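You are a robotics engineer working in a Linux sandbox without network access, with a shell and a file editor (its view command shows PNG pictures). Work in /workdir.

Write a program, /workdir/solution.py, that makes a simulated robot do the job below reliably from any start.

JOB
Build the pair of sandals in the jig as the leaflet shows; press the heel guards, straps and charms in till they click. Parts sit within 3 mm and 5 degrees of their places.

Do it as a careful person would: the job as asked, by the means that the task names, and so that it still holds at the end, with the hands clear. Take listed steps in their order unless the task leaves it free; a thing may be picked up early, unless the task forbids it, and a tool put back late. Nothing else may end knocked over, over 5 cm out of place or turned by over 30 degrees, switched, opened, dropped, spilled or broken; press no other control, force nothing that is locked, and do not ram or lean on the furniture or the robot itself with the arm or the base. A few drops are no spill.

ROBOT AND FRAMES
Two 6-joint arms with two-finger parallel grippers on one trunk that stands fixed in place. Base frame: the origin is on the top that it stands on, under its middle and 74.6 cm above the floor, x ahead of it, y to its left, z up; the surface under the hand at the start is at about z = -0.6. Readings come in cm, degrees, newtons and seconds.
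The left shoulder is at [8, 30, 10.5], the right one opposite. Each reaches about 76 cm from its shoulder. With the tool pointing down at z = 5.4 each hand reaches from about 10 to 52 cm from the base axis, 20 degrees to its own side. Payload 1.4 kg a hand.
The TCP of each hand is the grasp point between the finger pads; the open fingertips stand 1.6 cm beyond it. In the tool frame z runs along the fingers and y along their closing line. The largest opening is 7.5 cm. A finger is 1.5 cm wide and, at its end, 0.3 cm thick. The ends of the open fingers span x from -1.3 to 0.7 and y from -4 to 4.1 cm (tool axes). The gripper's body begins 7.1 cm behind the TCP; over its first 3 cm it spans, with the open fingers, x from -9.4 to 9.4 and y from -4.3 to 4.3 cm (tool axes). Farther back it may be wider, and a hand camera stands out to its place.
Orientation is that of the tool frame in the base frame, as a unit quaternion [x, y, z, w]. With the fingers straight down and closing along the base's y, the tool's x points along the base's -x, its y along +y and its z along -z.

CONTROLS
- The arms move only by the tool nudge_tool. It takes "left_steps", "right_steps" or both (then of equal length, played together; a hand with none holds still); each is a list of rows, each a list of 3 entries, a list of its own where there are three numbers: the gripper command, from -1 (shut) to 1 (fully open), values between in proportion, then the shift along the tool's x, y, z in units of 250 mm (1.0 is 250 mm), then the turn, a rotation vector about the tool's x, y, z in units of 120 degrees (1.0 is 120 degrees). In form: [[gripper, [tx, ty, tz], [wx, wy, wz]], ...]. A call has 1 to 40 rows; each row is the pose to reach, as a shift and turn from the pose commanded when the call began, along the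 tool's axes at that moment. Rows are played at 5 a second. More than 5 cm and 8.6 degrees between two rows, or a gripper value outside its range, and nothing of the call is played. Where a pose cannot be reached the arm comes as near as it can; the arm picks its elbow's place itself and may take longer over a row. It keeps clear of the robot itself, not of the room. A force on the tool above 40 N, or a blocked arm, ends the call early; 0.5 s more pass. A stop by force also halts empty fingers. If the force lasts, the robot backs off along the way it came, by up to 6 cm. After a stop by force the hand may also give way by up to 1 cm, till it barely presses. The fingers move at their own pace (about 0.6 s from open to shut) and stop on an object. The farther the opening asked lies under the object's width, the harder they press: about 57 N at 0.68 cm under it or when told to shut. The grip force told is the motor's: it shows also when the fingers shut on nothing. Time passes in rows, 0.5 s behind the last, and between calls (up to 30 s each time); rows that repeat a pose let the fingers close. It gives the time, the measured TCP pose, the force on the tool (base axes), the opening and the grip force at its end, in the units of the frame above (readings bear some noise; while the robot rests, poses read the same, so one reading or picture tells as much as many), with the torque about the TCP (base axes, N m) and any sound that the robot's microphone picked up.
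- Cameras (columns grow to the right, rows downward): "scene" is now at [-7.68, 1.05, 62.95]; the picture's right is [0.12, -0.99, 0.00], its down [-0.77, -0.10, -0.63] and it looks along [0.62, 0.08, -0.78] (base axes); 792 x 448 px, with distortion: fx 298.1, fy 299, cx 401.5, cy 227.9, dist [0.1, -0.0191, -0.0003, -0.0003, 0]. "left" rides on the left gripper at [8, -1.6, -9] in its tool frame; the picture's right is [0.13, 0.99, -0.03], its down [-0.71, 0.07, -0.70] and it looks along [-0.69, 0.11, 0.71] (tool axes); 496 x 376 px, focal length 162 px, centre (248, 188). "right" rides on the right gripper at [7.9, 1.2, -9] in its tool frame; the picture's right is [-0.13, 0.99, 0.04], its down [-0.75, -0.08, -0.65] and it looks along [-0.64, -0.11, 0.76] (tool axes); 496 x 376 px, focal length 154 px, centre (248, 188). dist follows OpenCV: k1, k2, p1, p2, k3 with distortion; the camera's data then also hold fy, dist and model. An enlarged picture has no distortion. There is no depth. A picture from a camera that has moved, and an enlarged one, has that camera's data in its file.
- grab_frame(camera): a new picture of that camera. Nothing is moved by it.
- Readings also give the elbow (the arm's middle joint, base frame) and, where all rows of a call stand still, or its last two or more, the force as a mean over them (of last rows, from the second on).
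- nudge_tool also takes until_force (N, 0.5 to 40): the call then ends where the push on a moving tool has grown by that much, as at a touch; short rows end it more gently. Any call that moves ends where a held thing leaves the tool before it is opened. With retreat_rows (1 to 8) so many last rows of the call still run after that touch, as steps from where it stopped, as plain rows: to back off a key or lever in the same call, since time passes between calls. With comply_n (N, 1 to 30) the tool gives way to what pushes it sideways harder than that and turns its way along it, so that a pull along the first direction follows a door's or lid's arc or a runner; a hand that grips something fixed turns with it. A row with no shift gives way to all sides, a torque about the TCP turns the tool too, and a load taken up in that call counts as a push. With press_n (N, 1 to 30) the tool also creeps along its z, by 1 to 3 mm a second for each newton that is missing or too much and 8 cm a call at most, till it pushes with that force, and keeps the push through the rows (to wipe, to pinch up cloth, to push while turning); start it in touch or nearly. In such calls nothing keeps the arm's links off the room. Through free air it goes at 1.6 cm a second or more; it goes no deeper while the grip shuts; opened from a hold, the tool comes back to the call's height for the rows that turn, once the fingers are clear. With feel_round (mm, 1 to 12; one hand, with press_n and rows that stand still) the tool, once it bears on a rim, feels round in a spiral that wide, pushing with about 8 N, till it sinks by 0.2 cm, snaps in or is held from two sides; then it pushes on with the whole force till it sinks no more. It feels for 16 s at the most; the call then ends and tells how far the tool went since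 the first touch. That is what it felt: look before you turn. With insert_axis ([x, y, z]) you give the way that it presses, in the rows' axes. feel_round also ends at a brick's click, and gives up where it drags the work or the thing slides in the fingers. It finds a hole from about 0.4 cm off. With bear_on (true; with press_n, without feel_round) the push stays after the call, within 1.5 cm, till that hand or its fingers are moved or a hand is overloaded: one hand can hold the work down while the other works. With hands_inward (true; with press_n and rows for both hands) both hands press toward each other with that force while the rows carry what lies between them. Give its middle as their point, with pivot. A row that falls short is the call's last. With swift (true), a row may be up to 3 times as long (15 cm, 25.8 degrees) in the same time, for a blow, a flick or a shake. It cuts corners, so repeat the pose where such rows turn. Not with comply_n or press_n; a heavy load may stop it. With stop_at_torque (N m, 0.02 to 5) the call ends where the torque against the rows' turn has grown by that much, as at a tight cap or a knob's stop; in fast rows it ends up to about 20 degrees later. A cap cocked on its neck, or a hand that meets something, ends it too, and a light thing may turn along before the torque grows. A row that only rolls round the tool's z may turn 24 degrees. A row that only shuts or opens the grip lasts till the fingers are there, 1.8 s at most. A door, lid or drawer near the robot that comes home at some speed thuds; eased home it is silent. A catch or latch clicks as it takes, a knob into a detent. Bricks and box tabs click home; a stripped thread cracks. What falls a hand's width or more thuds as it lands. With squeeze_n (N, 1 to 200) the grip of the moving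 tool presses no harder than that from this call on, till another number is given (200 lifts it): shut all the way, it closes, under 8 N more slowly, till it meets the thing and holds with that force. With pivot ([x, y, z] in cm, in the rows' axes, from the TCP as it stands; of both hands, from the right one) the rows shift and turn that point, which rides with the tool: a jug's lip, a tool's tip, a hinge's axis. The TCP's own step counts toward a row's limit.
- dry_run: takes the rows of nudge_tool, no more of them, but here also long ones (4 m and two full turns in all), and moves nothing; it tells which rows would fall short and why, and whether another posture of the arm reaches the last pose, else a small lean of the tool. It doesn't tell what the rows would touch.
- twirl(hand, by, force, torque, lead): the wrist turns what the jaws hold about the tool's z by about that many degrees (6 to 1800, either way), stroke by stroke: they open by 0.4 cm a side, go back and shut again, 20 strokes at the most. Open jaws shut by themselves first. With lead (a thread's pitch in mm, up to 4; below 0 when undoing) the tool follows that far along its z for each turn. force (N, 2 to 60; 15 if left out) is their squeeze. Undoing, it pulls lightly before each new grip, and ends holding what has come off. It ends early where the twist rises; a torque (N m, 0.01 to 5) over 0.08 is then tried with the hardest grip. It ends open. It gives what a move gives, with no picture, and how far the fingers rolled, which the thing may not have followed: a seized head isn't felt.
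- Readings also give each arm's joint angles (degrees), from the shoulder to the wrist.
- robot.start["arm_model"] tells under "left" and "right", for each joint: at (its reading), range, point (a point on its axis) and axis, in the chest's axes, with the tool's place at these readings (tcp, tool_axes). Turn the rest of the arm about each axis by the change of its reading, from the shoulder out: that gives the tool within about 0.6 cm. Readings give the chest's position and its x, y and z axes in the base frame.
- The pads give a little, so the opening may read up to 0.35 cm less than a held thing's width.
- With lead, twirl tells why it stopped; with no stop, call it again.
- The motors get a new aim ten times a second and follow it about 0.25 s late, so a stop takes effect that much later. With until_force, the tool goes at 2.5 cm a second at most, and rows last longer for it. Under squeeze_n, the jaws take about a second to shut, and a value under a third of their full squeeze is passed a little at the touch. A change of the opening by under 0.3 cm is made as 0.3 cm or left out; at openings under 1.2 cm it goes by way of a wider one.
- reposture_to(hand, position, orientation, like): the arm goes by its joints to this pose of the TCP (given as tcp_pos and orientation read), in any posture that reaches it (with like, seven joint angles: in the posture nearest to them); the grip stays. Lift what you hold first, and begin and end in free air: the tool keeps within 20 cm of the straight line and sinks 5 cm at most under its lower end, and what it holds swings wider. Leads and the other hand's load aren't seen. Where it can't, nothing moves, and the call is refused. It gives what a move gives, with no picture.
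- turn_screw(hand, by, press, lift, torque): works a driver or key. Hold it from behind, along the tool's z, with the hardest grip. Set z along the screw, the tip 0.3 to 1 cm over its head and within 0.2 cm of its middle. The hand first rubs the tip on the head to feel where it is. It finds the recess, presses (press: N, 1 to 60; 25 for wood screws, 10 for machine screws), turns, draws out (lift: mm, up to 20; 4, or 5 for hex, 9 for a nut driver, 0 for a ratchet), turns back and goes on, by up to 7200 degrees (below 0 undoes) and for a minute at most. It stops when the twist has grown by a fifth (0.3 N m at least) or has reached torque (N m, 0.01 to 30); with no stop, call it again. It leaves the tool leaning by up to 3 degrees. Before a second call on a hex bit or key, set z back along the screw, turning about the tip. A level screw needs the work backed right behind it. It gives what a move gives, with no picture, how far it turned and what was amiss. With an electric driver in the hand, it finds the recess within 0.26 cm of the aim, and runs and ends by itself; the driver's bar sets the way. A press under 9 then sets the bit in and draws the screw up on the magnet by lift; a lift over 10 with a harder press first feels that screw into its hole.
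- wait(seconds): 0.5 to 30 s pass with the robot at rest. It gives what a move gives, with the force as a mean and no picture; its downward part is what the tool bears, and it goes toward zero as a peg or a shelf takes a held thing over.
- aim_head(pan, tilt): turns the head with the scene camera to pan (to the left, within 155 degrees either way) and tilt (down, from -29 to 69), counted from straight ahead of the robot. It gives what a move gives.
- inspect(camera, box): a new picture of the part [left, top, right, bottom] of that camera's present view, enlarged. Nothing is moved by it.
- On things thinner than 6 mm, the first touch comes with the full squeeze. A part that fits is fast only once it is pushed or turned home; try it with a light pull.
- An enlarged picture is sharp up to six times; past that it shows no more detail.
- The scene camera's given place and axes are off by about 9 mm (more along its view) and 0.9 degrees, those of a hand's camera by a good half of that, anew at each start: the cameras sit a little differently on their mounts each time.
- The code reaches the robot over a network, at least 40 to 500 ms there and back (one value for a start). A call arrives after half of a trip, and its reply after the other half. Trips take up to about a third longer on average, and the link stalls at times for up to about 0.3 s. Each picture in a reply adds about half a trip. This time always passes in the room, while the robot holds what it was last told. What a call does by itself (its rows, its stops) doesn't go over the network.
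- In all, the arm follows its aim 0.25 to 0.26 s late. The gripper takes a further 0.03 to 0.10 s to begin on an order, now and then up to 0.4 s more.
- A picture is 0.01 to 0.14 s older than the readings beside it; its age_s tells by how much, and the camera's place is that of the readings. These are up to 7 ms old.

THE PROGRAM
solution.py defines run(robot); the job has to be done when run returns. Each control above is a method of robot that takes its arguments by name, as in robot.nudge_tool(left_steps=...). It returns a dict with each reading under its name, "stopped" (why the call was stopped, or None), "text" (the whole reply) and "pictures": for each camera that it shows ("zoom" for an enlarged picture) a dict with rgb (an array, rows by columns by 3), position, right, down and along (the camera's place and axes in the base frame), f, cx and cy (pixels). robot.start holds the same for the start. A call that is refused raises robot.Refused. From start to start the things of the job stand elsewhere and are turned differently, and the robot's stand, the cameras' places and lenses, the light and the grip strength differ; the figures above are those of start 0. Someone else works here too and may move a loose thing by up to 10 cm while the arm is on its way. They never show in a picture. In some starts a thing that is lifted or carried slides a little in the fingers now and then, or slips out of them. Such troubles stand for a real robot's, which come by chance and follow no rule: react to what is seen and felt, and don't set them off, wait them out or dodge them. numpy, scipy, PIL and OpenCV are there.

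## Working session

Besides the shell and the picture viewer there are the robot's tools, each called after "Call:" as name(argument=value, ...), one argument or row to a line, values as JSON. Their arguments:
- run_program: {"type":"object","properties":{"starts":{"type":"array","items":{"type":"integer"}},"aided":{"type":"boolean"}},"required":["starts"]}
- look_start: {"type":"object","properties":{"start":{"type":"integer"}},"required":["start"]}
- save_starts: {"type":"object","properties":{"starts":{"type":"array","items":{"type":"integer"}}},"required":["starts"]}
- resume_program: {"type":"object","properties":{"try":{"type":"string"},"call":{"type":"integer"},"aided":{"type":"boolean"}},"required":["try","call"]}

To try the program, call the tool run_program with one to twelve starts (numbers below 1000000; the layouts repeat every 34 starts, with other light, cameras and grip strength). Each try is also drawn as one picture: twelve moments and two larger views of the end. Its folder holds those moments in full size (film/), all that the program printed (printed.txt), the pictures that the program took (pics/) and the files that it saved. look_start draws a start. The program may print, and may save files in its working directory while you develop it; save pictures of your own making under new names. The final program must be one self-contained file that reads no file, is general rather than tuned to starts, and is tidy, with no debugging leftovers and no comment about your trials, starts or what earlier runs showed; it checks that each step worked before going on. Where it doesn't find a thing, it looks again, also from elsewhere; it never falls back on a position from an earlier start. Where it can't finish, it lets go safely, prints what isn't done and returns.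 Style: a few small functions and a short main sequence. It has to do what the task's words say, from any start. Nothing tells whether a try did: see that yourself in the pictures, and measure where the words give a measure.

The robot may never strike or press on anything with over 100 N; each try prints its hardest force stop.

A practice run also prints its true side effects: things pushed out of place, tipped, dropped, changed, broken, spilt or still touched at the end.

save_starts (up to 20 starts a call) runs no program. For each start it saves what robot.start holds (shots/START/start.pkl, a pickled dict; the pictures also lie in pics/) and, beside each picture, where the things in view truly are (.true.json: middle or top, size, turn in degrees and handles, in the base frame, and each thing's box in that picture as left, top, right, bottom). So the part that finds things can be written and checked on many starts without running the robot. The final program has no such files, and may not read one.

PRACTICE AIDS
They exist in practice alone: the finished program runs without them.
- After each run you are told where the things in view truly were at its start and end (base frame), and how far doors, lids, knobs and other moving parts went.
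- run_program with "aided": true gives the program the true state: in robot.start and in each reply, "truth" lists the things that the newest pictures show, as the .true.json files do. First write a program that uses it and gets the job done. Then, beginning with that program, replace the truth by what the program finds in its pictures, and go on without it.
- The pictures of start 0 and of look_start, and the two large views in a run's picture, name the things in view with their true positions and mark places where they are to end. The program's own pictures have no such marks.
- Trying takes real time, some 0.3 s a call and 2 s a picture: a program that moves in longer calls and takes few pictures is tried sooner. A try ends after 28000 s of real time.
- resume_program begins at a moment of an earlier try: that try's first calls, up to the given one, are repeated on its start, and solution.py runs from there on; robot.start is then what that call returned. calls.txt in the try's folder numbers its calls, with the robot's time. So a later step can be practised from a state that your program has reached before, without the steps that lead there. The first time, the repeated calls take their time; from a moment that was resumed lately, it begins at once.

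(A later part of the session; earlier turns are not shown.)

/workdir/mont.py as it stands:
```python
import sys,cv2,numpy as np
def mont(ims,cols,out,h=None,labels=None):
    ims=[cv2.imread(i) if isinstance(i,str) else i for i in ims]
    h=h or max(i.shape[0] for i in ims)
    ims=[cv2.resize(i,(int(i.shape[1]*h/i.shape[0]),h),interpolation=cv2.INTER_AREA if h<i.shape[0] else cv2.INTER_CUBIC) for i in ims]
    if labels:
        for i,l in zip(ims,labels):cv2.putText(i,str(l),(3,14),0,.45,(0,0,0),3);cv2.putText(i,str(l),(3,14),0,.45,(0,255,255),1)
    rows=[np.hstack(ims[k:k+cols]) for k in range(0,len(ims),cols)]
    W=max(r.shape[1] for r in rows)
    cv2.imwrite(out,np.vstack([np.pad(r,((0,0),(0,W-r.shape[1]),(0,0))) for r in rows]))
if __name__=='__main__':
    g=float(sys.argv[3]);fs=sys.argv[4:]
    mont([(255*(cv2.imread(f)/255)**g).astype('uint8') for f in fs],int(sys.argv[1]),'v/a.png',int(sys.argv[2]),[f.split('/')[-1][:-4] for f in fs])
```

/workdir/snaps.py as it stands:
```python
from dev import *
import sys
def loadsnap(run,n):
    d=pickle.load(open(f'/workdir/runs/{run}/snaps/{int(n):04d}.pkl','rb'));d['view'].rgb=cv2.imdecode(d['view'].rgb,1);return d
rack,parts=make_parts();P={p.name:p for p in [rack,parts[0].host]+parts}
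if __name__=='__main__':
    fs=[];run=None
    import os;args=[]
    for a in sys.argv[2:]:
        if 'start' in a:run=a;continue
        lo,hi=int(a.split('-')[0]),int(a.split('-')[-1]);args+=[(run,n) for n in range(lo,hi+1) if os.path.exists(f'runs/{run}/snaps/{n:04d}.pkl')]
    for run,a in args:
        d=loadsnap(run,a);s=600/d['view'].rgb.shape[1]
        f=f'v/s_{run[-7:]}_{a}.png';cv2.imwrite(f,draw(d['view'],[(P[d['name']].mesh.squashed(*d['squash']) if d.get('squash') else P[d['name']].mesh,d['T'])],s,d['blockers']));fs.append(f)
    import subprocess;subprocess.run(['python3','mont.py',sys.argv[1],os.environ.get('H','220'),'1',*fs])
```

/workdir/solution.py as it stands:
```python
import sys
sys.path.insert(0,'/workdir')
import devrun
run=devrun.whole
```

```bash
cd /workdir; ls; ls runs | tail -15; cat build.sh; wc -l src/*.py
```

```text
B
K
L
R
S
__pycache__
build.sh
bundle.py
calibs.pkl
charmposes.pkl
ckmap.py
dev.py
dev_solution.py
devrun.py
e.py
e1.py
guardposes.pkl
jigfit.pkl
jigfit2.pkl
kin.py
layouts
lib.py
mem.txt
models.py
mont.py
o1
o2
old
old_collect.py
outlines.pkl
pics
pics.py
runs
sandals.py
shots
snaps.py
solution.py
solution_061.py
src
src_048
src_049
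src_050
src_052
src_053
src_056
src_058
src_059
src_060
src_060b
src_061
src_062
src_063
stack.py
start0
sub.py
t1.py
t10.py
t100.py
t101.py
t102.py
t103.py
t104.py
t105.py
t106.py
t107.py
t108.py
t109.py
t11.py
t110.py
t111.py
t12.py
t13.py
t14.py
t15.py
t16.py
t17.py
t18.py
t19.py
t2.py
t20.py
t21.py
t22.py
t23.py
t24.py
t25.py
t26.py
t27.py
t28.py
t29.py
t3.py
t30.py
t31.py
t32.py
t33.py
t34.py
t35.py
t36.py
t37.py
t38.py
t39.py
t4.py
t40.py
t41.py
t42.py
t43.py
t44.py
t45.py
t46.py
t47.py
t48.py
t49.py
t5.py
t50.py
t51.py
t52.py
t53.py
t54.py
t55.py
t56.py
t6.py
t60.py
t61.py
t62.py
t63.py
t64.py
t65.py
t66.py
t67.py
t7.py
t70.py
t71.py
t72.py
t73.py
t74.py
t75.py
t76.py
t77.py
t78.py
t79.py
t8.py
t80.py
t81.py
t82.py
t83.py
t84.py
t85.py
t86.py
t87.py
t88.py
t89.py
t9.py
t90.py
t91.py
t92.py
t93.py
t94.py
t95.py
t96.py
t97.py
t98.py
t99.py
v
vis.py
wrap.py
062_start501
062_start505
062_start506
063_start512
063_start515
063_start516
063_start519
063_start521
063_start528
063_start530
063_start531
063_start535
063_start540
063_start542
063_start543
#!/bin/sh
# sandals.py = all sections; ./build.sh final -> solution.py without DEV lines
export LC_ALL=C; cd /workdir; cat src/[0-9]*.py > sandals.py
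[ "$1" = final ] && grep -v '# DEV' sandals.py | sed 's/, like=None//' > solution.py
python3 -c "import sandals"
   203 src/1_geometry.py
    15 src/1z_dev.py
   219 src/2_parts.py
   232 src/3_vision.py
   289 src/4_arm.py
   236 src/5_survey.py
   206 src/6_moves.py
   308 src/7_bench.py
   357 src/8_grasps.py
   645 src/9_skills.py
  2710 total
```

```bash
cd /workdir; cat src/9_*.py
```

```text
# ------------------------------------------------------------------ looking

def detail_support(mesh, detail, T, view, blockers):
    """How well the view shows the edges that the mask picks out."""
    scale = max(1, .06 * view.focal[0] / norm(T[:3, 3] - view.T[:3, 3]))
    return support(mesh.picked(detail), T, view, blockers, scale)


def right_way_round(strap, mesh, T, view, blockers, trust):
    """A strap's ends differ only by its tabs: the pose, turned round if these match better so by over the trust."""
    _, y, z = strap.mesh.points.T
    tabs = (z < 1.2) * ((abs(mesh.along[:, 1]) < .5) | (y > 1.7))
    kept, turned = (detail_support(mesh, tabs, way, view, blockers) for way in T @ folds(2))
    return T @ turn('z', 180 * (turned > kept + trust))


def is_empty_pocket(bench, part, T, view, blockers):
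    """The jig's pockets look like soles, but have no wells."""
    filled = any(other.kind == 'footbed' and other.host is part and other.carried for other in bench.parts)
    wells = (abs(part.mesh.points - (0, 0, -.8)) < (1.9, 7, .7)).all(1)
    in_doubt = part.kind == 'sole' and not filled and bench.jig.distance_to([T[:3, 3]]) < 0
    return in_doubt and detail_support(part.mesh, wells, T, view, blockers) < -4


def refit(bench, arm, thing, spread, guesses=None, axes=np.eye(3), mesh=None):
    """Takes a picture and fits a thing whose pose is nearly known: the pose and the share of edges that match."""
    guesses, mesh = np.array(guesses or [thing.T]), mesh or thing.mesh
    middles, blockers = move(guesses, mesh.middle), bench.blockers(arm, thing)
    view = arm.view(middles.mean(0), mesh.size + 1.5 + np.ptp(middles[:, 2]))
    per_cm = view.focal[0] / norm(middles[0] - view.T[:3, 3])
    scales = np.geomspace(max(3, per_cm * spread[0] / 3), max(1, per_cm * .035), 4)[[0, 1, 2, 3, 3]]
    fits = [fit(mesh, guess, [view], spread, blockers, scales, axes) for guess in guesses]
    while len(fits) < 8 and max(share for _, share in fits) < .55:
        start = nudged(guesses[0], np.kron(np.eye(2), axes) @ RANDOM.normal(0, spread))
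        fits.append(fit(mesh, guesses[0], [view], spread, blockers, scales, axes, start))
    T, share = max(fits, key=lambda found: found[1])
    if len(guesses) == 1:  # a small thing's size tells little of its distance
        sight = unit(move(T, mesh.middle) - view.T[:3, 3])
        off, way = np.array([move(T, mesh.middle) - middles[0], sight]) @ axes / spread[:3]
        T = pose(-sight * (off @ way) / (way @ way + (mesh.size / .3) ** 2)) @ T
        if thing.kind == 'strap' and not thing.placed and share > .55:
            T = right_way_round(thing, mesh, T, view, blockers, .7)
    log('  refit', thing.name, share, gap(guesses[0], T)); snap(view, thing, T, blockers, None if mesh is thing.mesh or thing.kind == "charm" else (arm.grasp, min(1, (arm.width + .03) / arm.span)))  # DEV
    return T, share


def locate(bench, arm, host):
    """Where this hand's camera sees a thing that should stand still."""
    fits = [refit(bench, arm, host, (.15, .15, .12, .6, .6, 1))]
    if fits[0][1] < .5:
        fits.append(refit(bench, arm, host, (.45, .45, .25, 1, 1, 1.5)))
    T, share = max(fits, key=lambda found: found[1])
    displaced = share > .55 and (abs(gap(host.T, T)) > (.7, .7, .55, 5, 5, 5)).any()
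    if host.host and (share < .33 or displaced):
        for part in bench.parts:
            part.placed &= part.kind != 'sole' or part not in (host, host.host)
        raise Trouble('the %s has left its place' % host.name)
    return T if share > .42 else host.T


def nearest_seat(part):
    return part.look_alike(part.seats[0], part.T)


def misfit(part):
    """How far a part is from its seat: sideways, upward at its worst corner, and turned about the vertical."""
    seat, hull = nearest_seat(part), part.mesh.hull
    off = gap(seat @ pose(part.mesh.middle), part.T @ pose(part.mesh.middle))
    return norm(off[:2]), (move(part.T, hull) - move(seat, hull))[:, 2].max(), abs(off[5]) * (len(part.symmetry) < 20)


def in_its_host(part):
    toppled = part.kind == 'charm' and tilt(part.T) > 35
    return part.host is not None and part.host.placed and misfit(part)[0] < 1.5 and misfit(part)[1] > -1 and not toppled


def find_in_seat(bench, arm, part):
    """Looks whether a part stands in its seat, at whatever depth."""
    seen = locate(bench, arm, part.host) @ inv(part.host.T)
    guesses = [lift(height) @ seen @ nearest_seat(part) for height in np.arange(0, part.entry + .4, .25)]
    T, share = refit(bench, arm, part, (.15, .15, .2, 5, 5, 6), guesses)
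    found = share > .5 and move(T, part.mesh.middle)[2] > move(guesses[0], part.mesh.middle)[2] - .45
    if found:
        log('  yaw', 'seated', part.name, share, 'target', gap(np.eye(4), seen)[5], 'supposed', 0., 'seen', gap(nearest_seat(part), T)[5], part.clicked) if part.kind == 'charm' else 0  # DEV
        part.T, part.seen_closely = inv(seen) @ T, True
    return found


def possible_poses(part, slanting):
    """Sets of poses that a part may have at its supposed place, at rest or leaning, each with how unlikely it is."""
    if part.outlines:
        turns = turn('z', heading(part.T) + np.array([-4, -2, 0, 2, 4, 176, 178, 180, 182, 184]))
        tips = list(itertools.product((-8, 0, 8), (-20, 0, 20), [0])) if slanting else [(0, 0, 0)]
        slants = pose(R=spin(np.array(tips, float)))
        return [(pose(part.middle) @ (turns[:, None] @ slants).reshape(-1, 4, 4) @ pose(-part.mesh.middle), 0)]
    if slanting:
        turns = Rotation.from_quat(RANDOM.normal(size=(4 * (40 + 160 // len(part.symmetry)), 4))).as_matrix()
        return [(poses, 0) for poses in np.split(pose(part.middle) @ pose(R=turns) @ pose(-part.mesh.middle), 4)]
    toppled = part.kind == 'charm' and part.confirmed and tilt(part.T) > 35  # it will not get back on its peg
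    others = [(part.poses_at(part.middle, 12, [rest]),
               .1 * np.exp(-steadiness(part.mesh, rest) / 4) + .15 * (toppled and rest[2] < -.99))
              for rest in part.rests]
    return [(part.T[None], 0), *others]


def half_hidden(bench, arm, part, T, view):
    """Fits a small part on the table again, without the edges that other things hide: the score and the pose."""
    lying = copy.copy(part)
    lying.T = lowered(part.mesh, T, view.T[:3, 3], 0 * bench.ground)
    return best_pose(part, lying.T[None], view, .1, (.2, .2, .1, 3, 3, 8), 1, bench.blockers(arm, lying))[:2]


def recognise(bench, arm, part):
    """Searches a close picture for a part that may lie any way round near its supposed place."""
    doubtful = part.kind == 'charm' or part.kind == 'sole' and not part.confirmed
    if not doubtful and in_its_host(part) and find_in_seat(bench, arm, part):
        return True
    reach, enough = 1.2 if part.outlines else 2, .49 if 'cloud' in part.name else .56
    view, fingers = arm.view(part.middle, part.mesh.size + 2 * reach), move(arm.tool, finger_triangles(arm.width))
    twins = [other for other in bench.loose() if other.kind == part.kind and part.outlines] or [part]
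    heights, options = bench.heights(part), []
    for slanting in (False, True):
        spread = (1, 1, .3, 1, 1, 10) if part.outlines and not slanting else (1, 1, 1, 8, 8, 15)
        for one, (poses, doubt) in itertools.product(twins, possible_poses(part, slanting)):
            score, T, share = best_pose(one, poses, view, reach, spread, 2 + 3 // len(part.rests), fingers)
            score *= not is_empty_pocket(bench, one, T, view, fingers)
            adrift = abs(hover(one, T, heights)) * (not in_its_host(part))
            worth = score - doubt - .08 * slanting - np.interp(adrift, (.25, .9), (0, .15))
            options.append((worth, max(score, min(share - .08, score + .15)) - .05 * slanting, T, one))
        _, score, T, found = max(options, key=lambda option: option[0])
        log(' recognise', part.name, '->', found.name, score, gap(part.T, T), 'tilt', tilt(T), 'low', move(T, part.mesh.hull)[:, 2].min(), 'SLANT' * slanting); snap(view, found, T)  # DEV
        if not .2 < score < enough + .1 * (part.carried and bench.jig.distance_to(part.outline) < 0):
            break
    if .3 < score < enough and part.mesh.size < 5 and bench.jig.distance_to([move(T, part.mesh.middle)]) > 0:
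        (score, T), enough = half_hidden(bench, arm, part, T, view), .5
        log(' half_hidden', part.name, score, gap(part.T, T)); snap(view, found, T)  # DEV
    if score > enough:
        if part.kind == 'strap':
            T = min(T @ folds(2), key=lambda way: norm(gap(way, part.T)))
            T = right_way_round(part, part.mesh, T, view, fingers, .15 * part.confirmed)
        T, part.T = found.look_alike(T, part.T), found.T
        bench.confirm(found, T)
    return score > enough and found is part


def examine(bench, part):
    """Looks at a part, and at what lies close to it, with a hand's camera."""
    if part.T is None:
        bench.find(part)
    for _ in range(3):
        for _, sight, q, arm in bench.viewpoints(part.middle, part.mesh.size, part.sights[-2:])[:1]:
            part.sights.append(sight)
            with contextlib.suppress(Trouble):
                bench.go(arm, q, WIDEST)
                if recognise(bench, arm, part):
                    return [recognise(bench, arm, other)
                            for other in bench.neighbours(part, 3) if not other.seen_closely]
    part.lose()
    raise Trouble('the %s is not where it was seen' % part.name)


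# ------------------------------------------------------------------ taking and placing

def held_shape(arm):
    """The held part as it looks: a charm's flanks sink into the pads, the other parts are squashed."""
    mesh = arm.load.mesh
    if arm.load.kind != 'charm':
        return mesh.squashed(arm.grasp, min(1, (arm.width + .03) / arm.span))
    across = move(inv(arm.grasp), mesh.points)[:, 1]
    return mesh.picked((across > across.min() + .15) & (across < across.max() - .15))


def check_hold(bench, arm):
    """Measures how the part sits in the hand, where it may have turned or slid."""
    part = arm.load
    part.T = arm.tool @ inv(arm.grasp)
    mesh = held_shape(arm)
    T, share = refit(bench, arm, part, (.15, .06, .15, 2, 4, 4), None, arm.tool[:3, :3], mesh)
    if share < .6:
        pinch = arm.tool @ lift(TIP - .5)
        swung = pinch @ turn('y', np.arange(-30, 31, 15)) @ inv(pinch) @ part.T
        guesses = [T @ turn('z', angle) for T in swung
                   for angle in (range(-45, 46, 15) if part.kind == 'charm' else [0])]
        wider = refit(bench, arm, part, (.4, .1, .4, 6, 10, 10), guesses, arm.tool[:3, :3], mesh)
        T, share = wider if wider[1] > share + (.18 if part.kind == 'charm' else .06) else (T, share)
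    if share < .46 or arm.width < .4 * arm.span:
        raise Trouble('the %s does not sit in the hand as it should' % part.name)
    supposed, part.T, arm.grasp = part.T, T, inv(T) @ arm.tool
    if norm(gap(supposed, T)) > 120:
        raise Trouble('the %s is the wrong way round in the hand' % part.name)


def feel_beside(bench, arm, part, T):
    """Touches the surface beside a part, if the fingers get there from the pose: how much higher it is than thought."""
    room, level = bench.room(part), move(part.T, part.mesh.hull)[:, 2].min()
    points = move(T, np.vstack([finger_points(arm.width), BODY]))
    lowest = points[points[:, 2].argmin()]
    flat = room.headroom(room.wide, points) > lowest[2] - level - .05
    flat &= Room.chart.lookup(room.fine, lowest) > level - .1
    return arm.touch_down(T, level) - level if flat and lowest[2] < level + 1.2 else np.inf


def approach(bench, arm, part, T, opening):
    """Brings the hand over the pose and looks at the part once more: its pose and the share of edges that match."""
    above = lift(HANDLING[part.kind].rise) @ T
    bench.go(arm, arm.joints(above), opening)
    arm.glide(above, 4)
    return refit(bench, arm, part, (.25, .25, .15, 2, 2, 5))


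def still_there(bench, arm, part):
    """After a doubtful look: the part's pose, if it lies about as it did."""
    supposed = part.T
    if recognise(bench, arm, part) and (abs(gap(supposed, part.T)) < (1, 1, .5, 12, 12, 12)).all():
        return part.T
    part.seen_closely = False
    raise Trouble('the %s has moved' % part.name)


def close_in(bench, part, plan):
    """Brings the open fingers round the part, feeling for the height of a small one. Returns the part's pose."""
    arm = plan.arm
    T, share = approach(bench, arm, part, part.T @ plan.grasp, plan.opening)
    # If the part is hidden from here, or has kept lying in the hand's shadow, the last good look has to do
    blind = len(part.failed_holds) > 2 or bench.room(part).cover((arm.tool @ arm.mount)[:3, 3], part.middle) > 1
    if share < .58 or norm(gap(part.T, T)) > 120:
        T = part.T if blind and share < .58 else still_there(bench, arm, part)
    arm.glide(lift(HANDLING[part.kind].rise - .6) @ T @ plan.grasp, 3)
    higher = feel_beside(bench, arm, part, T @ plan.grasp) if part.mesh.size < 5 and not in_its_host(part) else np.inf
    log('  felt', higher, 'BLIND' * int(blind))  # DEV
    if abs(higher) < .55:
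        T = lift(part.middle[2] + higher - move(T, part.mesh.middle)[2]) @ T
        seen, share = refit(bench, arm, part, (.3, .3, .04, 2, 2, 5), [T])
        if share > .48:
            T = seen
        elif not blind:
            part.seen_closely = False
            raise Trouble('the %s has moved' % part.name)
    if arm.settle(T @ plan.grasp, .1 if part.kind == 'charm' else .13) > .5:
        arm.rise(2)
        part.seen_closely = False
        raise Trouble('the fingers do not get down to the %s' % part.name)
    return T


def seize(bench, part, plan):
    """Closes the fingers on a part. Returns the tool's pose."""
    arm, handling = plan.arm, HANDLING[part.kind]
    part.failed_holds.append((arm.side, plan.grasp))
    part.T = T = close_in(bench, part, plan)
    tool = arm.tool
    if part.kind == 'guard':  # held tighter, it springs from the fingers or is too narrow for its slot
        arm.grip(plan.width + .25)
        arm.grip(plan.width - (.14 if plan.place.is_seat else .45 if in_its_host(part) else .3))
    else:
        arm.pinch(handling.squeeze)
    log(' gripped', part.name, 'width', arm.width, 'of', plan.width, 'force', arm.reply[arm.side + '_gripper_force'], gap(tool, arm.tool))  # DEV
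    arm.load, arm.handled, arm.grasp, arm.span = part, part, inv(T) @ tool, plan.width
    part.seen_closely, part.carried, part.sights = False, True, []
    arm.grasp = arm.grasp @ pose((0, (inv(arm.grasp) @ plan.grasp)[1, 3], 0))
    widest = 1.7 if plan.width == PEG_WIDTH else plan.width  # to fetch a charm, its head does as well as its peg
    if not (.5 if part.kind == 'strap' else .8) * plan.width - .35 < arm.width < widest + .3:
        let_go(arm, plan.opening, handling.rise)
        raise Trouble('the fingers missed the %s' % part.name)
    return tool


def take(bench, part, plan):
    start, part.presses = seize(bench, part, plan), 0
< truncated lines 272-349 >
...""Sets a heel guard's back behind the footbed and rights it, so that it finds its slot. Returns the seat's pose."""
    part, target = arm.load, host.T @ seat
    for other in bench.parts:  # the footbed may shift meanwhile, and will be checked again
        other.placed &= other.kind != 'footbed' or other.host is not host
    for tried in range(3):
        lean, possible = best_lean(bench, arm, target)
        if tried and not possible:
            break
        arm.glide(tipped_back(part, target, -.3, .6, lean) @ arm.grasp, 6)
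        check_hold(bench, arm)
        target = locate(bench, arm, host) @ seat
        aim = lift((0, .2, -.2)[part.misses % 3]) @ target
        foot = part.mesh.hull[move(target, part.mesh.hull)[:, 2] < move(target, part.mesh.middle)[2]]
        arm.settle(tipped_back(part, aim, -.3, .3, lean) @ arm.grasp, .09, move(inv(arm.grasp), foot))
        for stage in (aim, .15, .08, lean), (target, .13, -.45, lean), (target, .03, -.6, 0):
            arm.glide(tipped_back(part, *stage) @ arm.grasp, 6, .3)
        check_hold(bench, arm)
        depth = part.entry - (move(part.T, foot) - move(target, foot))[:, 2].max()
        log('  depth', depth, gap(target, part.T))  # DEV
        if depth > .2 and norm(gap(target, part.T)[3:]) < 12:
            return target
        part.misses += 1
        arm.rise(1)
    raise Trouble('the %s does not go into the %s' % (part.name, host.name))


def yaw(bench, arm, tag, seat, target):  # DEV
    part = arm.load  # DEV
    if part.kind == 'charm' and 'ball' not in part.name:  # DEV
        part.T = arm.tool @ inv(arm.grasp); T, s = refit(bench, arm, part, (.15, .06, .15, 2, 4, 4), None, arm.tool[:3, :3], held_shape(arm))  # DEV
        log('  yaw', tag, part.name, s, 'target', gap(seat, target)[5], 'supposed', gap(seat, part.T)[5], 'seen', gap(seat, T)[5], part.clicked)  # DEV
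def put(bench, plan):
    """Carries the held part to its place, as squarely as the hand can hold it there, and lets go of it."""
    arm, part, (host, T, *_) = plan.arm, plan.arm.load, plan.place
    handling, leans = HANDLING[part.kind], np.arange(-12., 13, 2)
    poses = leaning(T, arm.grasp[:3, 1], leans)
    costs = workable(arm, lift(plan.place.short + .15) @ poses, present_hold(arm), abs(leans)[:, None], bench.room(),
                     handling.rise - .5)[:, 0]
    lean = leans[np.minimum(costs, 99 + abs(leans)).argmin()] * (len(part.rests) > 1)
    log(' put', part.name, host and host.name, costs.min(), 'lean', lean, 'grasp off', gap(np.eye(4), inv(plan.grasp) @ arm.grasp))  # DEV
    entry = 0 if host is None else part.entry
    target = leaning(T, arm.grasp[:3, 1], lean)
    bench.go(arm, arm.joints(lift(min(handling.rise, entry + 1.5)) @ target @ arm.grasp))
    if host is None:
        with contextlib.suppress(Trouble):
            check_hold(bench, arm)
        arm.glide(lift(-.1 - move(target, part.mesh.hull)[:, 2].min()) @ target @ arm.grasp, 8, .4)
    else:
        seat = inv(host.T) @ target
        if part.kind == 'guard':
            target = hook_in(bench, arm, host, seat)
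        else:
            target = enter(bench, arm, host, seat, plan.place.is_seat)
        goal = lift(max(0, handling.short - .2)) @ target @ arm.grasp
        if part.kind == 'footbed':  # there is no room for the fingers to open beside it, below the sole's rim
            below_rim = target[2, 3] + part.entry - move(goal, finger_points(arm.width))[:, 2].min()
            goal = lift(max(0, below_rim + .13)) @ goal
        arm.glide(goal, 7 if part.kind == 'footbed' else 3, .3)
        if plan.place.is_seat and not handling.short:
            force = handling.force if tilt(goal) > 155 and part.kind == 'charm' else 6
            yaw(bench, arm, 'entered', T, target)  # DEV
            press(arm, goal, move(target, (*part.mesh.middle[:2], 0)), force)
            yaw(bench, arm, 'pressed', T, target)  # DEV
    narrow = host is not None and part.kind == 'cushion'  # opened wider, the fingers wedge in the sole's recess
    let_go(arm, arm.span + .3 if narrow else max(plan.opening, arm.width + .6), handling.rise)
    part.T = T
    return arm


def press_on_top(bench, part):
    """Presses a part home with the fingertips, which first work it toward its seat."""
    y, opening, ways = {'guard': (-1.45, 3.5, [0]), 'strap': (.6, 0, [0, 90])}.get(part.kind, (0, 0, [0, 90]))
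    top = move(part.T, (0, y, 0))
    top[2] = move(part.T, part.mesh.hull)[:, 2].max() - .5 * (part.kind == 'sole')
    grasps = make_grasps([((0, 0, 0), way, opening, way / 90) for way in ways], np.arange(-35., 36, 5),
                         [(.07, 0, 0)], (0,))
    grasps = grasps._replace(cost=grasps.cost + 30 * (1 + grasps.pose[:, 2, 2]))
    above, room = lift(.6) @ pose([top]), bench.room()
    costs = [workable(arm, above, grasps, grasps.cost[None] + (arm is not bench.active), room, 1)[0]
             for arm in bench.arms]
    if not np.isfinite(costs).any():
        raise Trouble('no hand gets at the %s' % part.name)
    which, k = np.unravel_index(np.argmin(costs), np.shape(costs))
    tips = move(grasps.pose[k], finger_points(opening))
    arm, T = bench.arms[which], pose(top - tips[tips[:, 2] < tips[:, 2].min() + .06].mean(0)) @ grasps.pose[k]
    bench.go(arm, arm.joints(lift(1.5) @ T), opening)
    arm.handled = part
    arm.settle(lift(.4) @ T, .12)
    arm.glide(lift(-.1) @ T, 2, .2)
    T = pose((*gap(part.T, nearest_seat(part))[:2], -.1)) @ T
    if HANDLING[part.kind].force < 10:
        arm.stir(lift(-.2) @ T, top, .2, 2)
    press(arm, T, top, HANDLING[part.kind].force)
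    arm.rise(2)


def press_in_hand(bench, part):
    """Takes hold of a charm that stands loose in its hole, sets it straight and presses it home."""
    seat, handling = nearest_seat(part), HANDLING[part.kind]
    for plan in moves(bench.arms, part, [Place(part.host, seat, is_seat=True)], bench.room(part))[:1]:
        seize(bench, part, plan)
        check_hold(bench, plan.arm)
        goal = pose(gap(seat, part.T)[:3]) @ seat @ plan.arm.grasp
        plan.arm.glide(goal, 6, .3)
        plan.arm.stir(goal, part.middle, .22, 0)
        press(plan.arm, goal, part.middle, handling.force)
        let_go(plan.arm, plan.opening, handling.rise)


# ------------------------------------------------------------------ the job

def carry(bench, part, plan):
    log(' direct' if plan.place.is_seat else ' aside', part.name, plan.arm.side, plan.cost, plan.place.host and plan.place.host.kind, plan.place.T[:2, 3], 'tilt', tilt(part.T), tilt(plan.place.T), 'tool', 180 - tilt(part.T @ plan.grasp), 180 - tilt(plan.place.T @ plan.grasp), 'pad', move(inv(plan.grasp), part.mesh.centre_of_mass)[::2], 'w', plan.width, plan.opening)  # DEV
    take(bench, part, plan)
    arm, part.failed_holds = put(bench, plan), []
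    arm.least_gap = arm.other.least_gap = LEAST_GAP
    if plan.place.is_seat and find_in_seat(bench, arm, part) or part.clicked:
        make_fast(bench, part)


def slide(bench, part):
    """Slides a part a little way with the shut fingers, if that can be done."""
    if not part.seen_closely:
        examine(bench, part)
    plan = best_slide(bench, part)
    if plan:
        arm, T, step, gain = plan
        log(' shove', part.name, arm.side, part.middle, step, 180 - tilt(T), 'side', T[2, 1], 'axis', abs(unit(step) @ part.T[:3, 2]))  # DEV
        start, share = approach(bench, arm, part, T, 0)
        start = start if share > .58 else part.T
        T = pose((move(start, part.mesh.middle) - part.middle) * (1, 1, 0)) @ T
        level = move(T, SHUT_TIPS)[:, 2].min() - .35
        arm.settle(T, .2)
        higher = arm.touch_down(T, level) - level
        if higher > .75:
            arm.rise(2)
            part.seen_closely = False
            raise Trouble('the fingers do not get down beside the %s' % part.name)
        T = lift(np.clip(higher, -.3, .3) - .2) @ T
        log('  slide felt', move(arm.tool, finger_points(0))[:, 2].min() - level, 'tip', move(arm.tool, SHUT_TIPS)[:, 2].min() - level)  # DEV
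        arm.glide(T, 2)
        arm.glide(pose(step) @ T, 2, .3)
        arm.glide(pose(step - .5 * unit(step) + (0, 0, .2)) @ T, 2)
        arm.rise(HANDLING[part.kind].rise + 1)
        arm.grip(next((width for width in (WIDEST, 5, 2.5) if self_gap(arm, arm.q, width) > 1), 0))
        part.seen_closely, part.failed_holds = False, []
        for share in (1, .2, .6):  # it may have slipped past the fingers on the way
            part.T = pose(share * gain) @ start
            if recognise(bench, arm, part):
                break
        return True


def lay_down(bench, part, holds=None):
    """Carries a part to a free place elsewhere on the table, if that can be done."""
    if not part.seen_closely:
        examine(bench, part)
    room = bench.room(part)
    places = [place for place in table_places(part, bench.arms, room) if norm(place.T[:3, 3] - part.middle) > 10]
    for plan in moves(bench.arms, part, places, room, holds)[:1]:
        carry(bench, part, plan)
        return True


def fetch(bench, part):
    """Lays a part down by a makeshift hold, unless it has kept slipping from the fingers where it lies."""
    return len(part.failed_holds) < 3 and any(lay_down(bench, part, holds) for holds in makeshift_grasps(part))


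def set_aside(bench, part):
    """Moves a part to where there is more room; if no hand gets at it, a neighbour goes first."""
    near, further = ([other for other in bench.neighbours(part, reach) if part.made_way.count(other) < 2]
                     for reach in (2, 13))
    for way, parts in [(lay_down, [part, *near]), (fetch, [part]), (slide, [part]),
                       (lay_down, further), (fetch, further), (slide, further)]:
        for one in parts:
            if way(bench, (bench.lying_on(one) or [one])[0]):
                return part.made_way.append(one)
    part.failed_holds, part.made_way, part.seen_closely = [], [], False
    for arm in bench.arms:
        arm.least_gap = max(arm.least_gap - .3, -1.3)
    raise Trouble('no hand gets at the %s' % part.name)


def near_seat(part):
    """Whether a part lies so well in its seat that pressing will bring it home."""
    aside, high, turned = misfit(part)
    limit = part.entry + {'guard': -.1, 'strap': -.1, 'charm': -.2}.get(part.kind, .4)
    jammed = part.presses > (5 if part.kind == 'guard' else 2) and (high > .28 or HANDLING[part.kind].force > 10)
    upside_down = part.turned_over and tilt(part.T) > 90
    return aside < .5 and -.6 < high < limit and turned < 12 and not jammed and not upside_down


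def turn_over(part):
    """A heel guard's ends look alike, but only one of them clicks: notes that it stands on the wrong one."""
    log(' turn_over')  # DEV
    part.T = part.look_alike(part.T, part.T @ part.symmetry[int(tilt(part.T) < 90)])
    part.turned_over, part.presses = True, 0


def make_fast(bench, part):
    """Presses on a part that lies in its seat, till it is home."""
    for pressed in range(3):
        aside, high, turned = misfit(part)
        log(' misfit', part.name, aside, high, turned, 'clicked', part.clicked)  # DEV
        if part.clicked or (HANDLING[part.kind].force < 10 and aside < .25 and high < .28 and turned < 4.5):
            part.T, part.placed = nearest_seat(part), True
            return
        if not near_seat(part):
            break
        if part.kind == 'guard' and (pressed and high < .5 or part.presses > 4):
            return turn_over(part)
        part.presses += 1
        (press_in_hand if part.kind == 'charm' else press_on_top)(bench, part)
        examine(bench, part)
    raise Trouble('the %s is not in its seat' % part.name)


def advance(bench, part):
    """Takes the next step that brings the part to its seat."""
    examine(bench, part)
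    if part.clicked or near_seat(part):
        return make_fast(bench, part)
    for other in bench.in_the_way(part):
        return set_aside(bench, other)
    plan = next_move(bench, part)
    return carry(bench, part, plan) if plan else set_aside(bench, part)


def free_hand(bench, arm):
    """Lays down what a hand still holds, on a free place if it can, or notes that it is lost."""
    part, room = arm.load, bench.room()
    part.T = arm.tool @ inv(arm.grasp)
    if arm.width < .1 or arm.reply[arm.side + '_gripper_force'] < .25:
        arm.load = None
        return part.lose()
    if part.clicked:
        return let_go(arm, arm.width + .8, 2.5)
    for plan in moves([arm], part, table_places(part, [arm], room), room)[:2]:
        with contextlib.suppress(Trouble):
            return put(bench, plan) if arm.load else None
    points = np.vstack([move(inv(arm.grasp), part.mesh.points), BODY, finger_points(arm.width)])
    with contextlib.suppress(Trouble):
        arm.glide(lift(-max(room.headroom(room.fine, move(arm.tool, points)), 0)) @ arm.tool, 3)
    let_go(arm, arm.width + .8, 2.5)


def next_step(bench, parts):
    """What to do next, and to which part. All must be accounted for, since a stray one may lie in another's way."""
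    for part in parts:
        if part.T is None or part.kind == 'charm' and not part.confirmed:
            return examine, part
    part = next(part for part in parts if not part.placed)
    for other in [] if in_its_host(part) else bench.in_the_way(part):
        return set_aside, other
    return advance, part


def attempt(bench, step, part):
    """Takes a step, and tidies up after a mishap. Returns what went wrong, if anything did."""
    try:
        step(bench, part)
    except MISHAPS as trouble:
        log('TROUBLE', part.name, trouble if isinstance(trouble, Trouble) else 'CRASH ' + __import__('traceback').format_exc())  # DEV
        if bench.active.load:
            with contextlib.suppress(*MISHAPS):
                free_hand(bench, bench.active)
        return trouble


def build(bench):
    """Fits all parts. Gives up when one of them has taken many tries while the work has got no further."""
    tries, trouble, furthest = Counter(), None, 0
    while not all(part.placed for part in bench.parts):
        step, part = next_step(bench, bench.parts)
        furthest = max(furthest, sum(other.placed for other in bench.parts))
        tries[part, furthest] += 1 + 2 * (part.T is None)
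        if tries[part, furthest] > 45:
            raise Trouble(trouble or 'the %s does not go into its place' % part.name)
        trouble = attempt(bench, step, part)


def run(robot):
    bench = None
    try:
        bench = Bench(robot)
        bench.prepare()
        build(bench)
    except (robot.Refused, *MISHAPS) as why:
        left = ', '.join(part.name for part in bench.parts if not part.placed) if bench else 'all parts'
        print('Stopped: %s. Not fitted: %s.' % (why, left))
    if bench:
        with contextlib.suppress(robot.Refused, *MISHAPS):
            for arm in bench.arms:
                if arm.load:
                    free_hand(bench, arm)
        bench.raise_arms()
```

```bash
cd /workdir; sed -n 268,352p src/9_*.py
```

```text
def take(bench, part, plan):
    start, part.presses = seize(bench, part, plan), 0
    plan.arm.glide(lift(HANDLING[part.kind].rise) @ start, 2)
    if in_its_host(part) and part.host is not bench.jig:
        leave_behind(bench, plan.arm, part.host, start)
    check_hold(bench, plan.arm)


def leave_behind(bench, arm, host, start):
    """Makes sure that a part has come out of its host; if the host has come along, puts both back."""
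    try:
        locate(bench, arm, host)
    except Trouble:
        arm.glide(start, 4, .3)
        let_go(arm, arm.span + 1, 3)
        raise


def let_go(arm, opening, rise):
    """Opens the fingers and rises. Fingers that wedge in a recess are eased out, or they would lift the sandal."""
    if arm.load:
        arm.load.T = arm.tool @ inv(arm.grasp)
    arm.load = None
    arm.grip(opening)
    for _ in range(4):
        if arm.width < arm.opening - .35:
            log('  wedged', arm.width, arm.opening)  # DEV
            arm.grip(arm.width - .3)
            arm.rise(.35)
            arm.grip(opening)
    arm.rise(rise)


def press(arm, T, point, force):
    """Presses down harder and harder till the part clicks, and eases off without pulling at it."""
    part, reached = arm.handled, 0
    with contextlib.suppress(Trouble):  # the jolt of a click may stop the arm
        for level in np.linspace(0, force, int(force // 7) + 2)[1:]:
            if not part.clicked and gap(T, arm.tool)[2] > -1 - reached / 20:
                arm.push(T, point, np.r_[np.linspace(reached, level, 4)[1:], level, level])
                reached = level
                log('  push', level, arm.reply[arm.side + '_contact_force'], gap(T, arm.tool))  # DEV
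        easing = np.r_[np.linspace(reached, 0, int(reached // 4) + 2)[1:], 0, 0]
        arm.push(arm.tool if part.clicked else T, point, easing)


def enter(bench, arm, host, seat, for_good):
    """Lowers the held part into the opening of its host, stirring if it catches. Returns the seat's pose."""
    part, target = arm.load, host.T @ seat
    force, enough = 3 if for_good else 1.2, .35 if for_good and part.kind == 'charm' else .25
    for _ in range(4):
        arm.glide(lift(part.entry + .55) @ target @ arm.grasp, 6)
        check_hold(bench, arm)
        target = locate(bench, arm, host) @ seat
        rim = lift(part.entry) @ target @ arm.grasp
        corners = move(inv(arm.grasp), part.mesh.hull[move(target, part.mesh.hull)[:, 2].argsort()[:40]])
        deepest = move(rim, finger_points(arm.width))[:, 2].min() - move(rim, corners)[:, 2].min()
        arm.settle(lift(.25) @ rim, .09, corners)
        arm.glide(lift(-.5) @ rim, 6, .2)
        for reach in (.12, .22, 0):
            depth = (move(rim, corners) - move(arm.tool, corners))[:, 2].mean()
            log('  depth', depth, deepest, gap(rim, arm.tool))  # DEV
            if part.clicked or depth > enough or depth > deepest - .15 and not (reach and part.kind == 'charm'):
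                return target
            if reach:
                arm.stir(lift(-depth) @ rim, move(rim, corners).mean(0), reach,
                         32 * reach / part.mesh.size * (part.kind != 'charm'), force)
    raise Trouble('the %s does not go into the %s' % (part.name, host.name))


def best_lean(bench, arm, seat):
    """How far the hand can tip the held heel guard back over its slot, and whether it can hold it there at all."""
    leans = np.array([14., 10, 7, 3, 0])
    costs = workable(arm, tipped_back(arm.load, seat, 0, 0, leans), present_hold(arm), -leans[:, None],
                     bench.room(), .6)[:, 0]
    return leans[np.minimum(costs, 99 + leans).argmin()], np.isfinite(costs).any()


def hook_in(bench, arm, host, seat):
    """Sets a heel guard's back behind the footbed and rights it, so that it finds its slot. Returns the seat's pose."""
    part, target = arm.load, host.T @ seat
    for other in bench.parts:  # the footbed may shift meanwhile, and will be checked again
        other.placed &= other.kind != 'footbed' or other.host is not host
```

```bash
cd /workdir; W=170 ./L 063_start543 "SLANT\|travelled" | awk '$1>280&&$1<372' | cut -c1-170; ls runs/063_start543; ls runs/063_start543/film
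```

```text
281 refit white cloud .8 [-.01 -.01 .07 -.98 -.11 -.32]
281 put white cloud None 1.55 lean .0 grasp off [-.01 -.01 .06 -.54 -.95 .04]
285 refit white cloud .73 [-.01 .01 -. -.01 -.42 -.02]
288 == orange strap real 487 cpu 62
288 aside orange strap right 25.11 None [49.87 -.39] tilt .0 .0 tool 48.0 48.0 pad [1.72 -.19] w 6.13 7.23
293 refit orange strap .7 [.05 .14 -.02 .5 .39 -.05]
294 felt inf 
300 gripped orange strap width 3.53 of 6.13 force 4.0 [.04 .14 .3 .3 .06 -.01]
302 refit orange strap .23 [.19 -.26 -.02 4.05 -2.92 1.81]
303 refit orange strap .25 [.59 -.35 .35 -8.65 -2.59 -15.81]
303 TROUBLE orange strap the orange strap does not sit in the hand as it should
303 put orange strap None 1.32 lean .0 grasp off [. . . . . .]
307 refit orange strap .23 [-.26 -.07 -.02 -4.04 -2.78 2.69]
308 refit orange strap .21 [.09 -.06 .53 9.45 9.01 -7.76]
311 == left sole real 535 cpu 65
314 rec left sole .89 [-.1 .04 -.15 -.26 -.44 -.04] tilt .62 low -.1 
314 aside left sole left 6.33 None [-52.32 -15.] tilt .0 .0 tool .0 .0 pad [1.21 1.65] w 6.56 7.5
317 refit left sole .8 [-. -.06 -.09 .03 -.36 .31]
318 felt inf 
321 gripped left sole width 6.32 of 6.56 force 8.8 [-.05 -.01 .01 .08 -.03 .17]
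323 refit left sole .77 [-.01 -.02 -.06 .15 .23 -.19]
323 put left sole None .01 lean .0 grasp off [.1 -.02 -.03 .12 .52 -.42]
326 refit left sole .73 [-. .01 -. -.1 -.14 -.03]
333 rec left sole .97 [-.09 -.17 -.09 -.61 .68 .08] tilt .91 low -.22 
336 refit left sole .76 [.04 .11 -.05 -.41 .14 -.21]
337 felt inf 
339 gripped left sole width 6.34 of 6.56 force 10.6 [-. -.01 .01 -. . .01]
341 refit left sole .67 [-.06 -.06 -.15 .39 -.66 .18]
345 refit left sole .71 [-.01 -.01 .01 .01 -.33 .05]
351 depth .51 1.05 [-.02 -.01 -.51 -.08 -. .07]
353 push 6.0 [.3, 1.2, 4.4] [.04 .1 -.12 -.19 -.56 .14]
358 refit left sole .77 [.06 -.01 -.02 -.46 -.25 .04]
358 misfit left sole .07 .05 .04 clicked False
358 == right sole real 663 cpu 68
360 TEXT heard: thud, thud, thud
361 rec right sole 1.11 [.26 .15 .06 -.56 -.01 -.33] tilt .51 low -.06 
364 refit right sole .71 [.06 .19 -.02 .58 -.17 -.06]
365 felt inf 
367 gripped right sole width 6.35 of 6.56 force 8.5 [-. .01 -. -.08 -.09 .11]
369 refit right sole .67 [.12 -.1 -.1 .25 -.61 -.32]
calls.txt
ck0133.pkl
ck0151.pkl
ck0173.pkl
ck0194.pkl
ck0210.pkl
ck0217.pkl
ck0220.pkl
ck0238.pkl
ck0250.pkl
ck0264.pkl
ck0288.pkl
ck0311.pkl
ck0329.pkl
ck0358.pkl
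ck0386.pkl
ck0411.pkl
ck0442.pkl
ck0467.pkl
ck0494.pkl
ck0519.pkl
ck0546.pkl
ck0564.pkl
ck0583.pkl
ck0620.pkl
ck0623.pkl
ck0643.pkl
ck0685.pkl
ck0688.pkl
ck2779.pkl
film
film.png
log.txt
pics
plan0027.pkl
plan0027.png
plan0104.pkl
plan0104.png
plan0728.pkl
plan0728.png
plan0752.pkl
plan0752.png
plan0877.pkl
plan0877.png
plan0901.pkl
plan0901.png
plan1026.pkl
plan1026.png
plan1050.pkl
plan1050.png
plan1174.pkl
plan1174.png
plan1198.pkl
plan1198.png
plan1323.pkl
plan1323.png
plan1347.pkl
plan1347.png
plan1472.pkl
plan1472.png
plan1496.pkl
plan1496.png
plan1621.pkl
plan1621.png
plan1645.pkl
plan1645.png
plan1770.pkl
plan1770.png
plan1794.pkl
plan1794.png
plan1918.pkl
plan1918.png
plan1942.pkl
plan1942.png
plan2067.pkl
plan2067.png
plan2091.pkl
plan2091.png
plan2216.pkl
plan2216.png
plan2240.pkl
plan2240.png
plan2365.pkl
plan2365.png
plan2389.pkl
plan2389.png
plan2514.pkl
plan2514.png
plan2538.pkl
plan2538.png
plan2663.pkl
plan2663.png
plan2687.pkl
plan2687.png
printed.txt
snaps
solution.py
00_0s.png
01_185s.png
02_736s.png
03_1385s.png
04_2088s.png
05_2582s.png
06_3276s.png
07_3811s.png
08_4126s.png
09_4379s.png
10_4632s.png
11_5100s.png
```

```bash
cd /workdir; sed -n 296,364p runs/063_start543/calls.txt | cut -c1-160; python3 mont.py 2 450 1 runs/063_start543/film/01_185s.png runs/063_start543/film/02_736s.png
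```

```text
296 679.4 s nudge_tool
297 682.6 s nudge_tool
298 685.8 s nudge_tool
299 689.3 s nudge_tool
300 690.5 s nudge_tool
301 692.5 s nudge_tool
302 692.6 s inspect
303 692.9 s inspect
304 698.8 s nudge_tool
305 704.2 s nudge_tool
306 707.4 s nudge_tool
307 707.4 s inspect
308 707.7 s inspect
309 711.8 s nudge_tool
310 713.3 s nudge_tool
311 715.6 s nudge_tool
312 718.5 s nudge_tool
313 721.1 s nudge_tool
314 721.2 s inspect
315 723.9 s nudge_tool
316 725.8 s nudge_tool
317 725.9 s inspect
318 727.8 s nudge_tool
319 731.4 s nudge_tool
320 734.5 s nudge_tool
321 736.3 s nudge_tool
322 738.3 s nudge_tool
323 738.4 s inspect
324 743.9 s nudge_tool
325 748.9 s nudge_tool
326 749.0 s inspect
327 752.6 s nudge_tool
328 754.0 s nudge_tool
329 756.2 s nudge_tool
330 761.7 s nudge_tool
331 767.1 s nudge_tool
332 770.7 s nudge_tool
333 770.7 s inspect
334 774.2 s nudge_tool
335 776.2 s nudge_tool
336 776.2 s inspect
337 778.1 s nudge_tool
338 781.7 s nudge_tool
339 783.7 s nudge_tool
340 785.6 s nudge_tool
341 785.7 s inspect
342 791.3 s nudge_tool
343 796.7 s nudge_tool
344 799.5 s nudge_tool
345 799.5 s inspect
346 799.7 s inspect
347 803.0 s nudge_tool
348 806.1 s nudge_tool
349 809.3 s nudge_tool
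350 812.5 s nudge_tool
351 815.2 s nudge_tool
352 817.0 s nudge_tool
353 818.8 s nudge_tool
354 820.4 s nudge_tool
355 821.7 s nudge_tool
356 823.9 s nudge_tool
357 824.0 s inspect
358 824.1 s inspect
359 829.0 s nudge_tool
360 831.6 s nudge_tool
361 831.7 s inspect
362 835.4 s nudge_tool
363 837.4 s nudge_tool
364 837.5 s inspect
```

View /workdir/v/a.png

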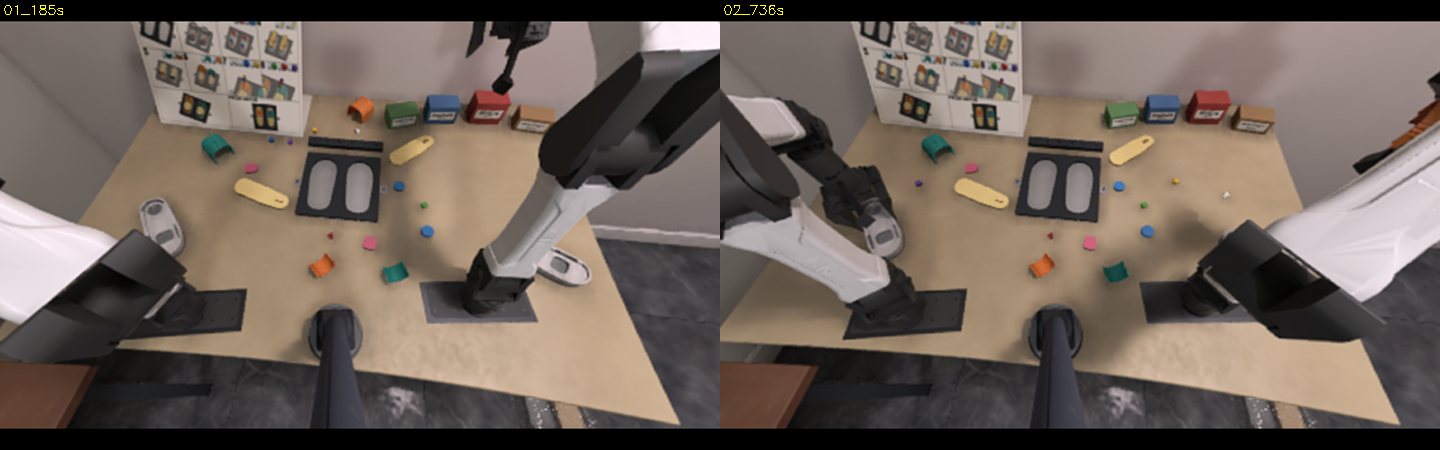

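```bash
cd /workdir; H=300 python3 snaps.py 5 063_start543 293 302 303 307 308
```

```text
(no output)
```

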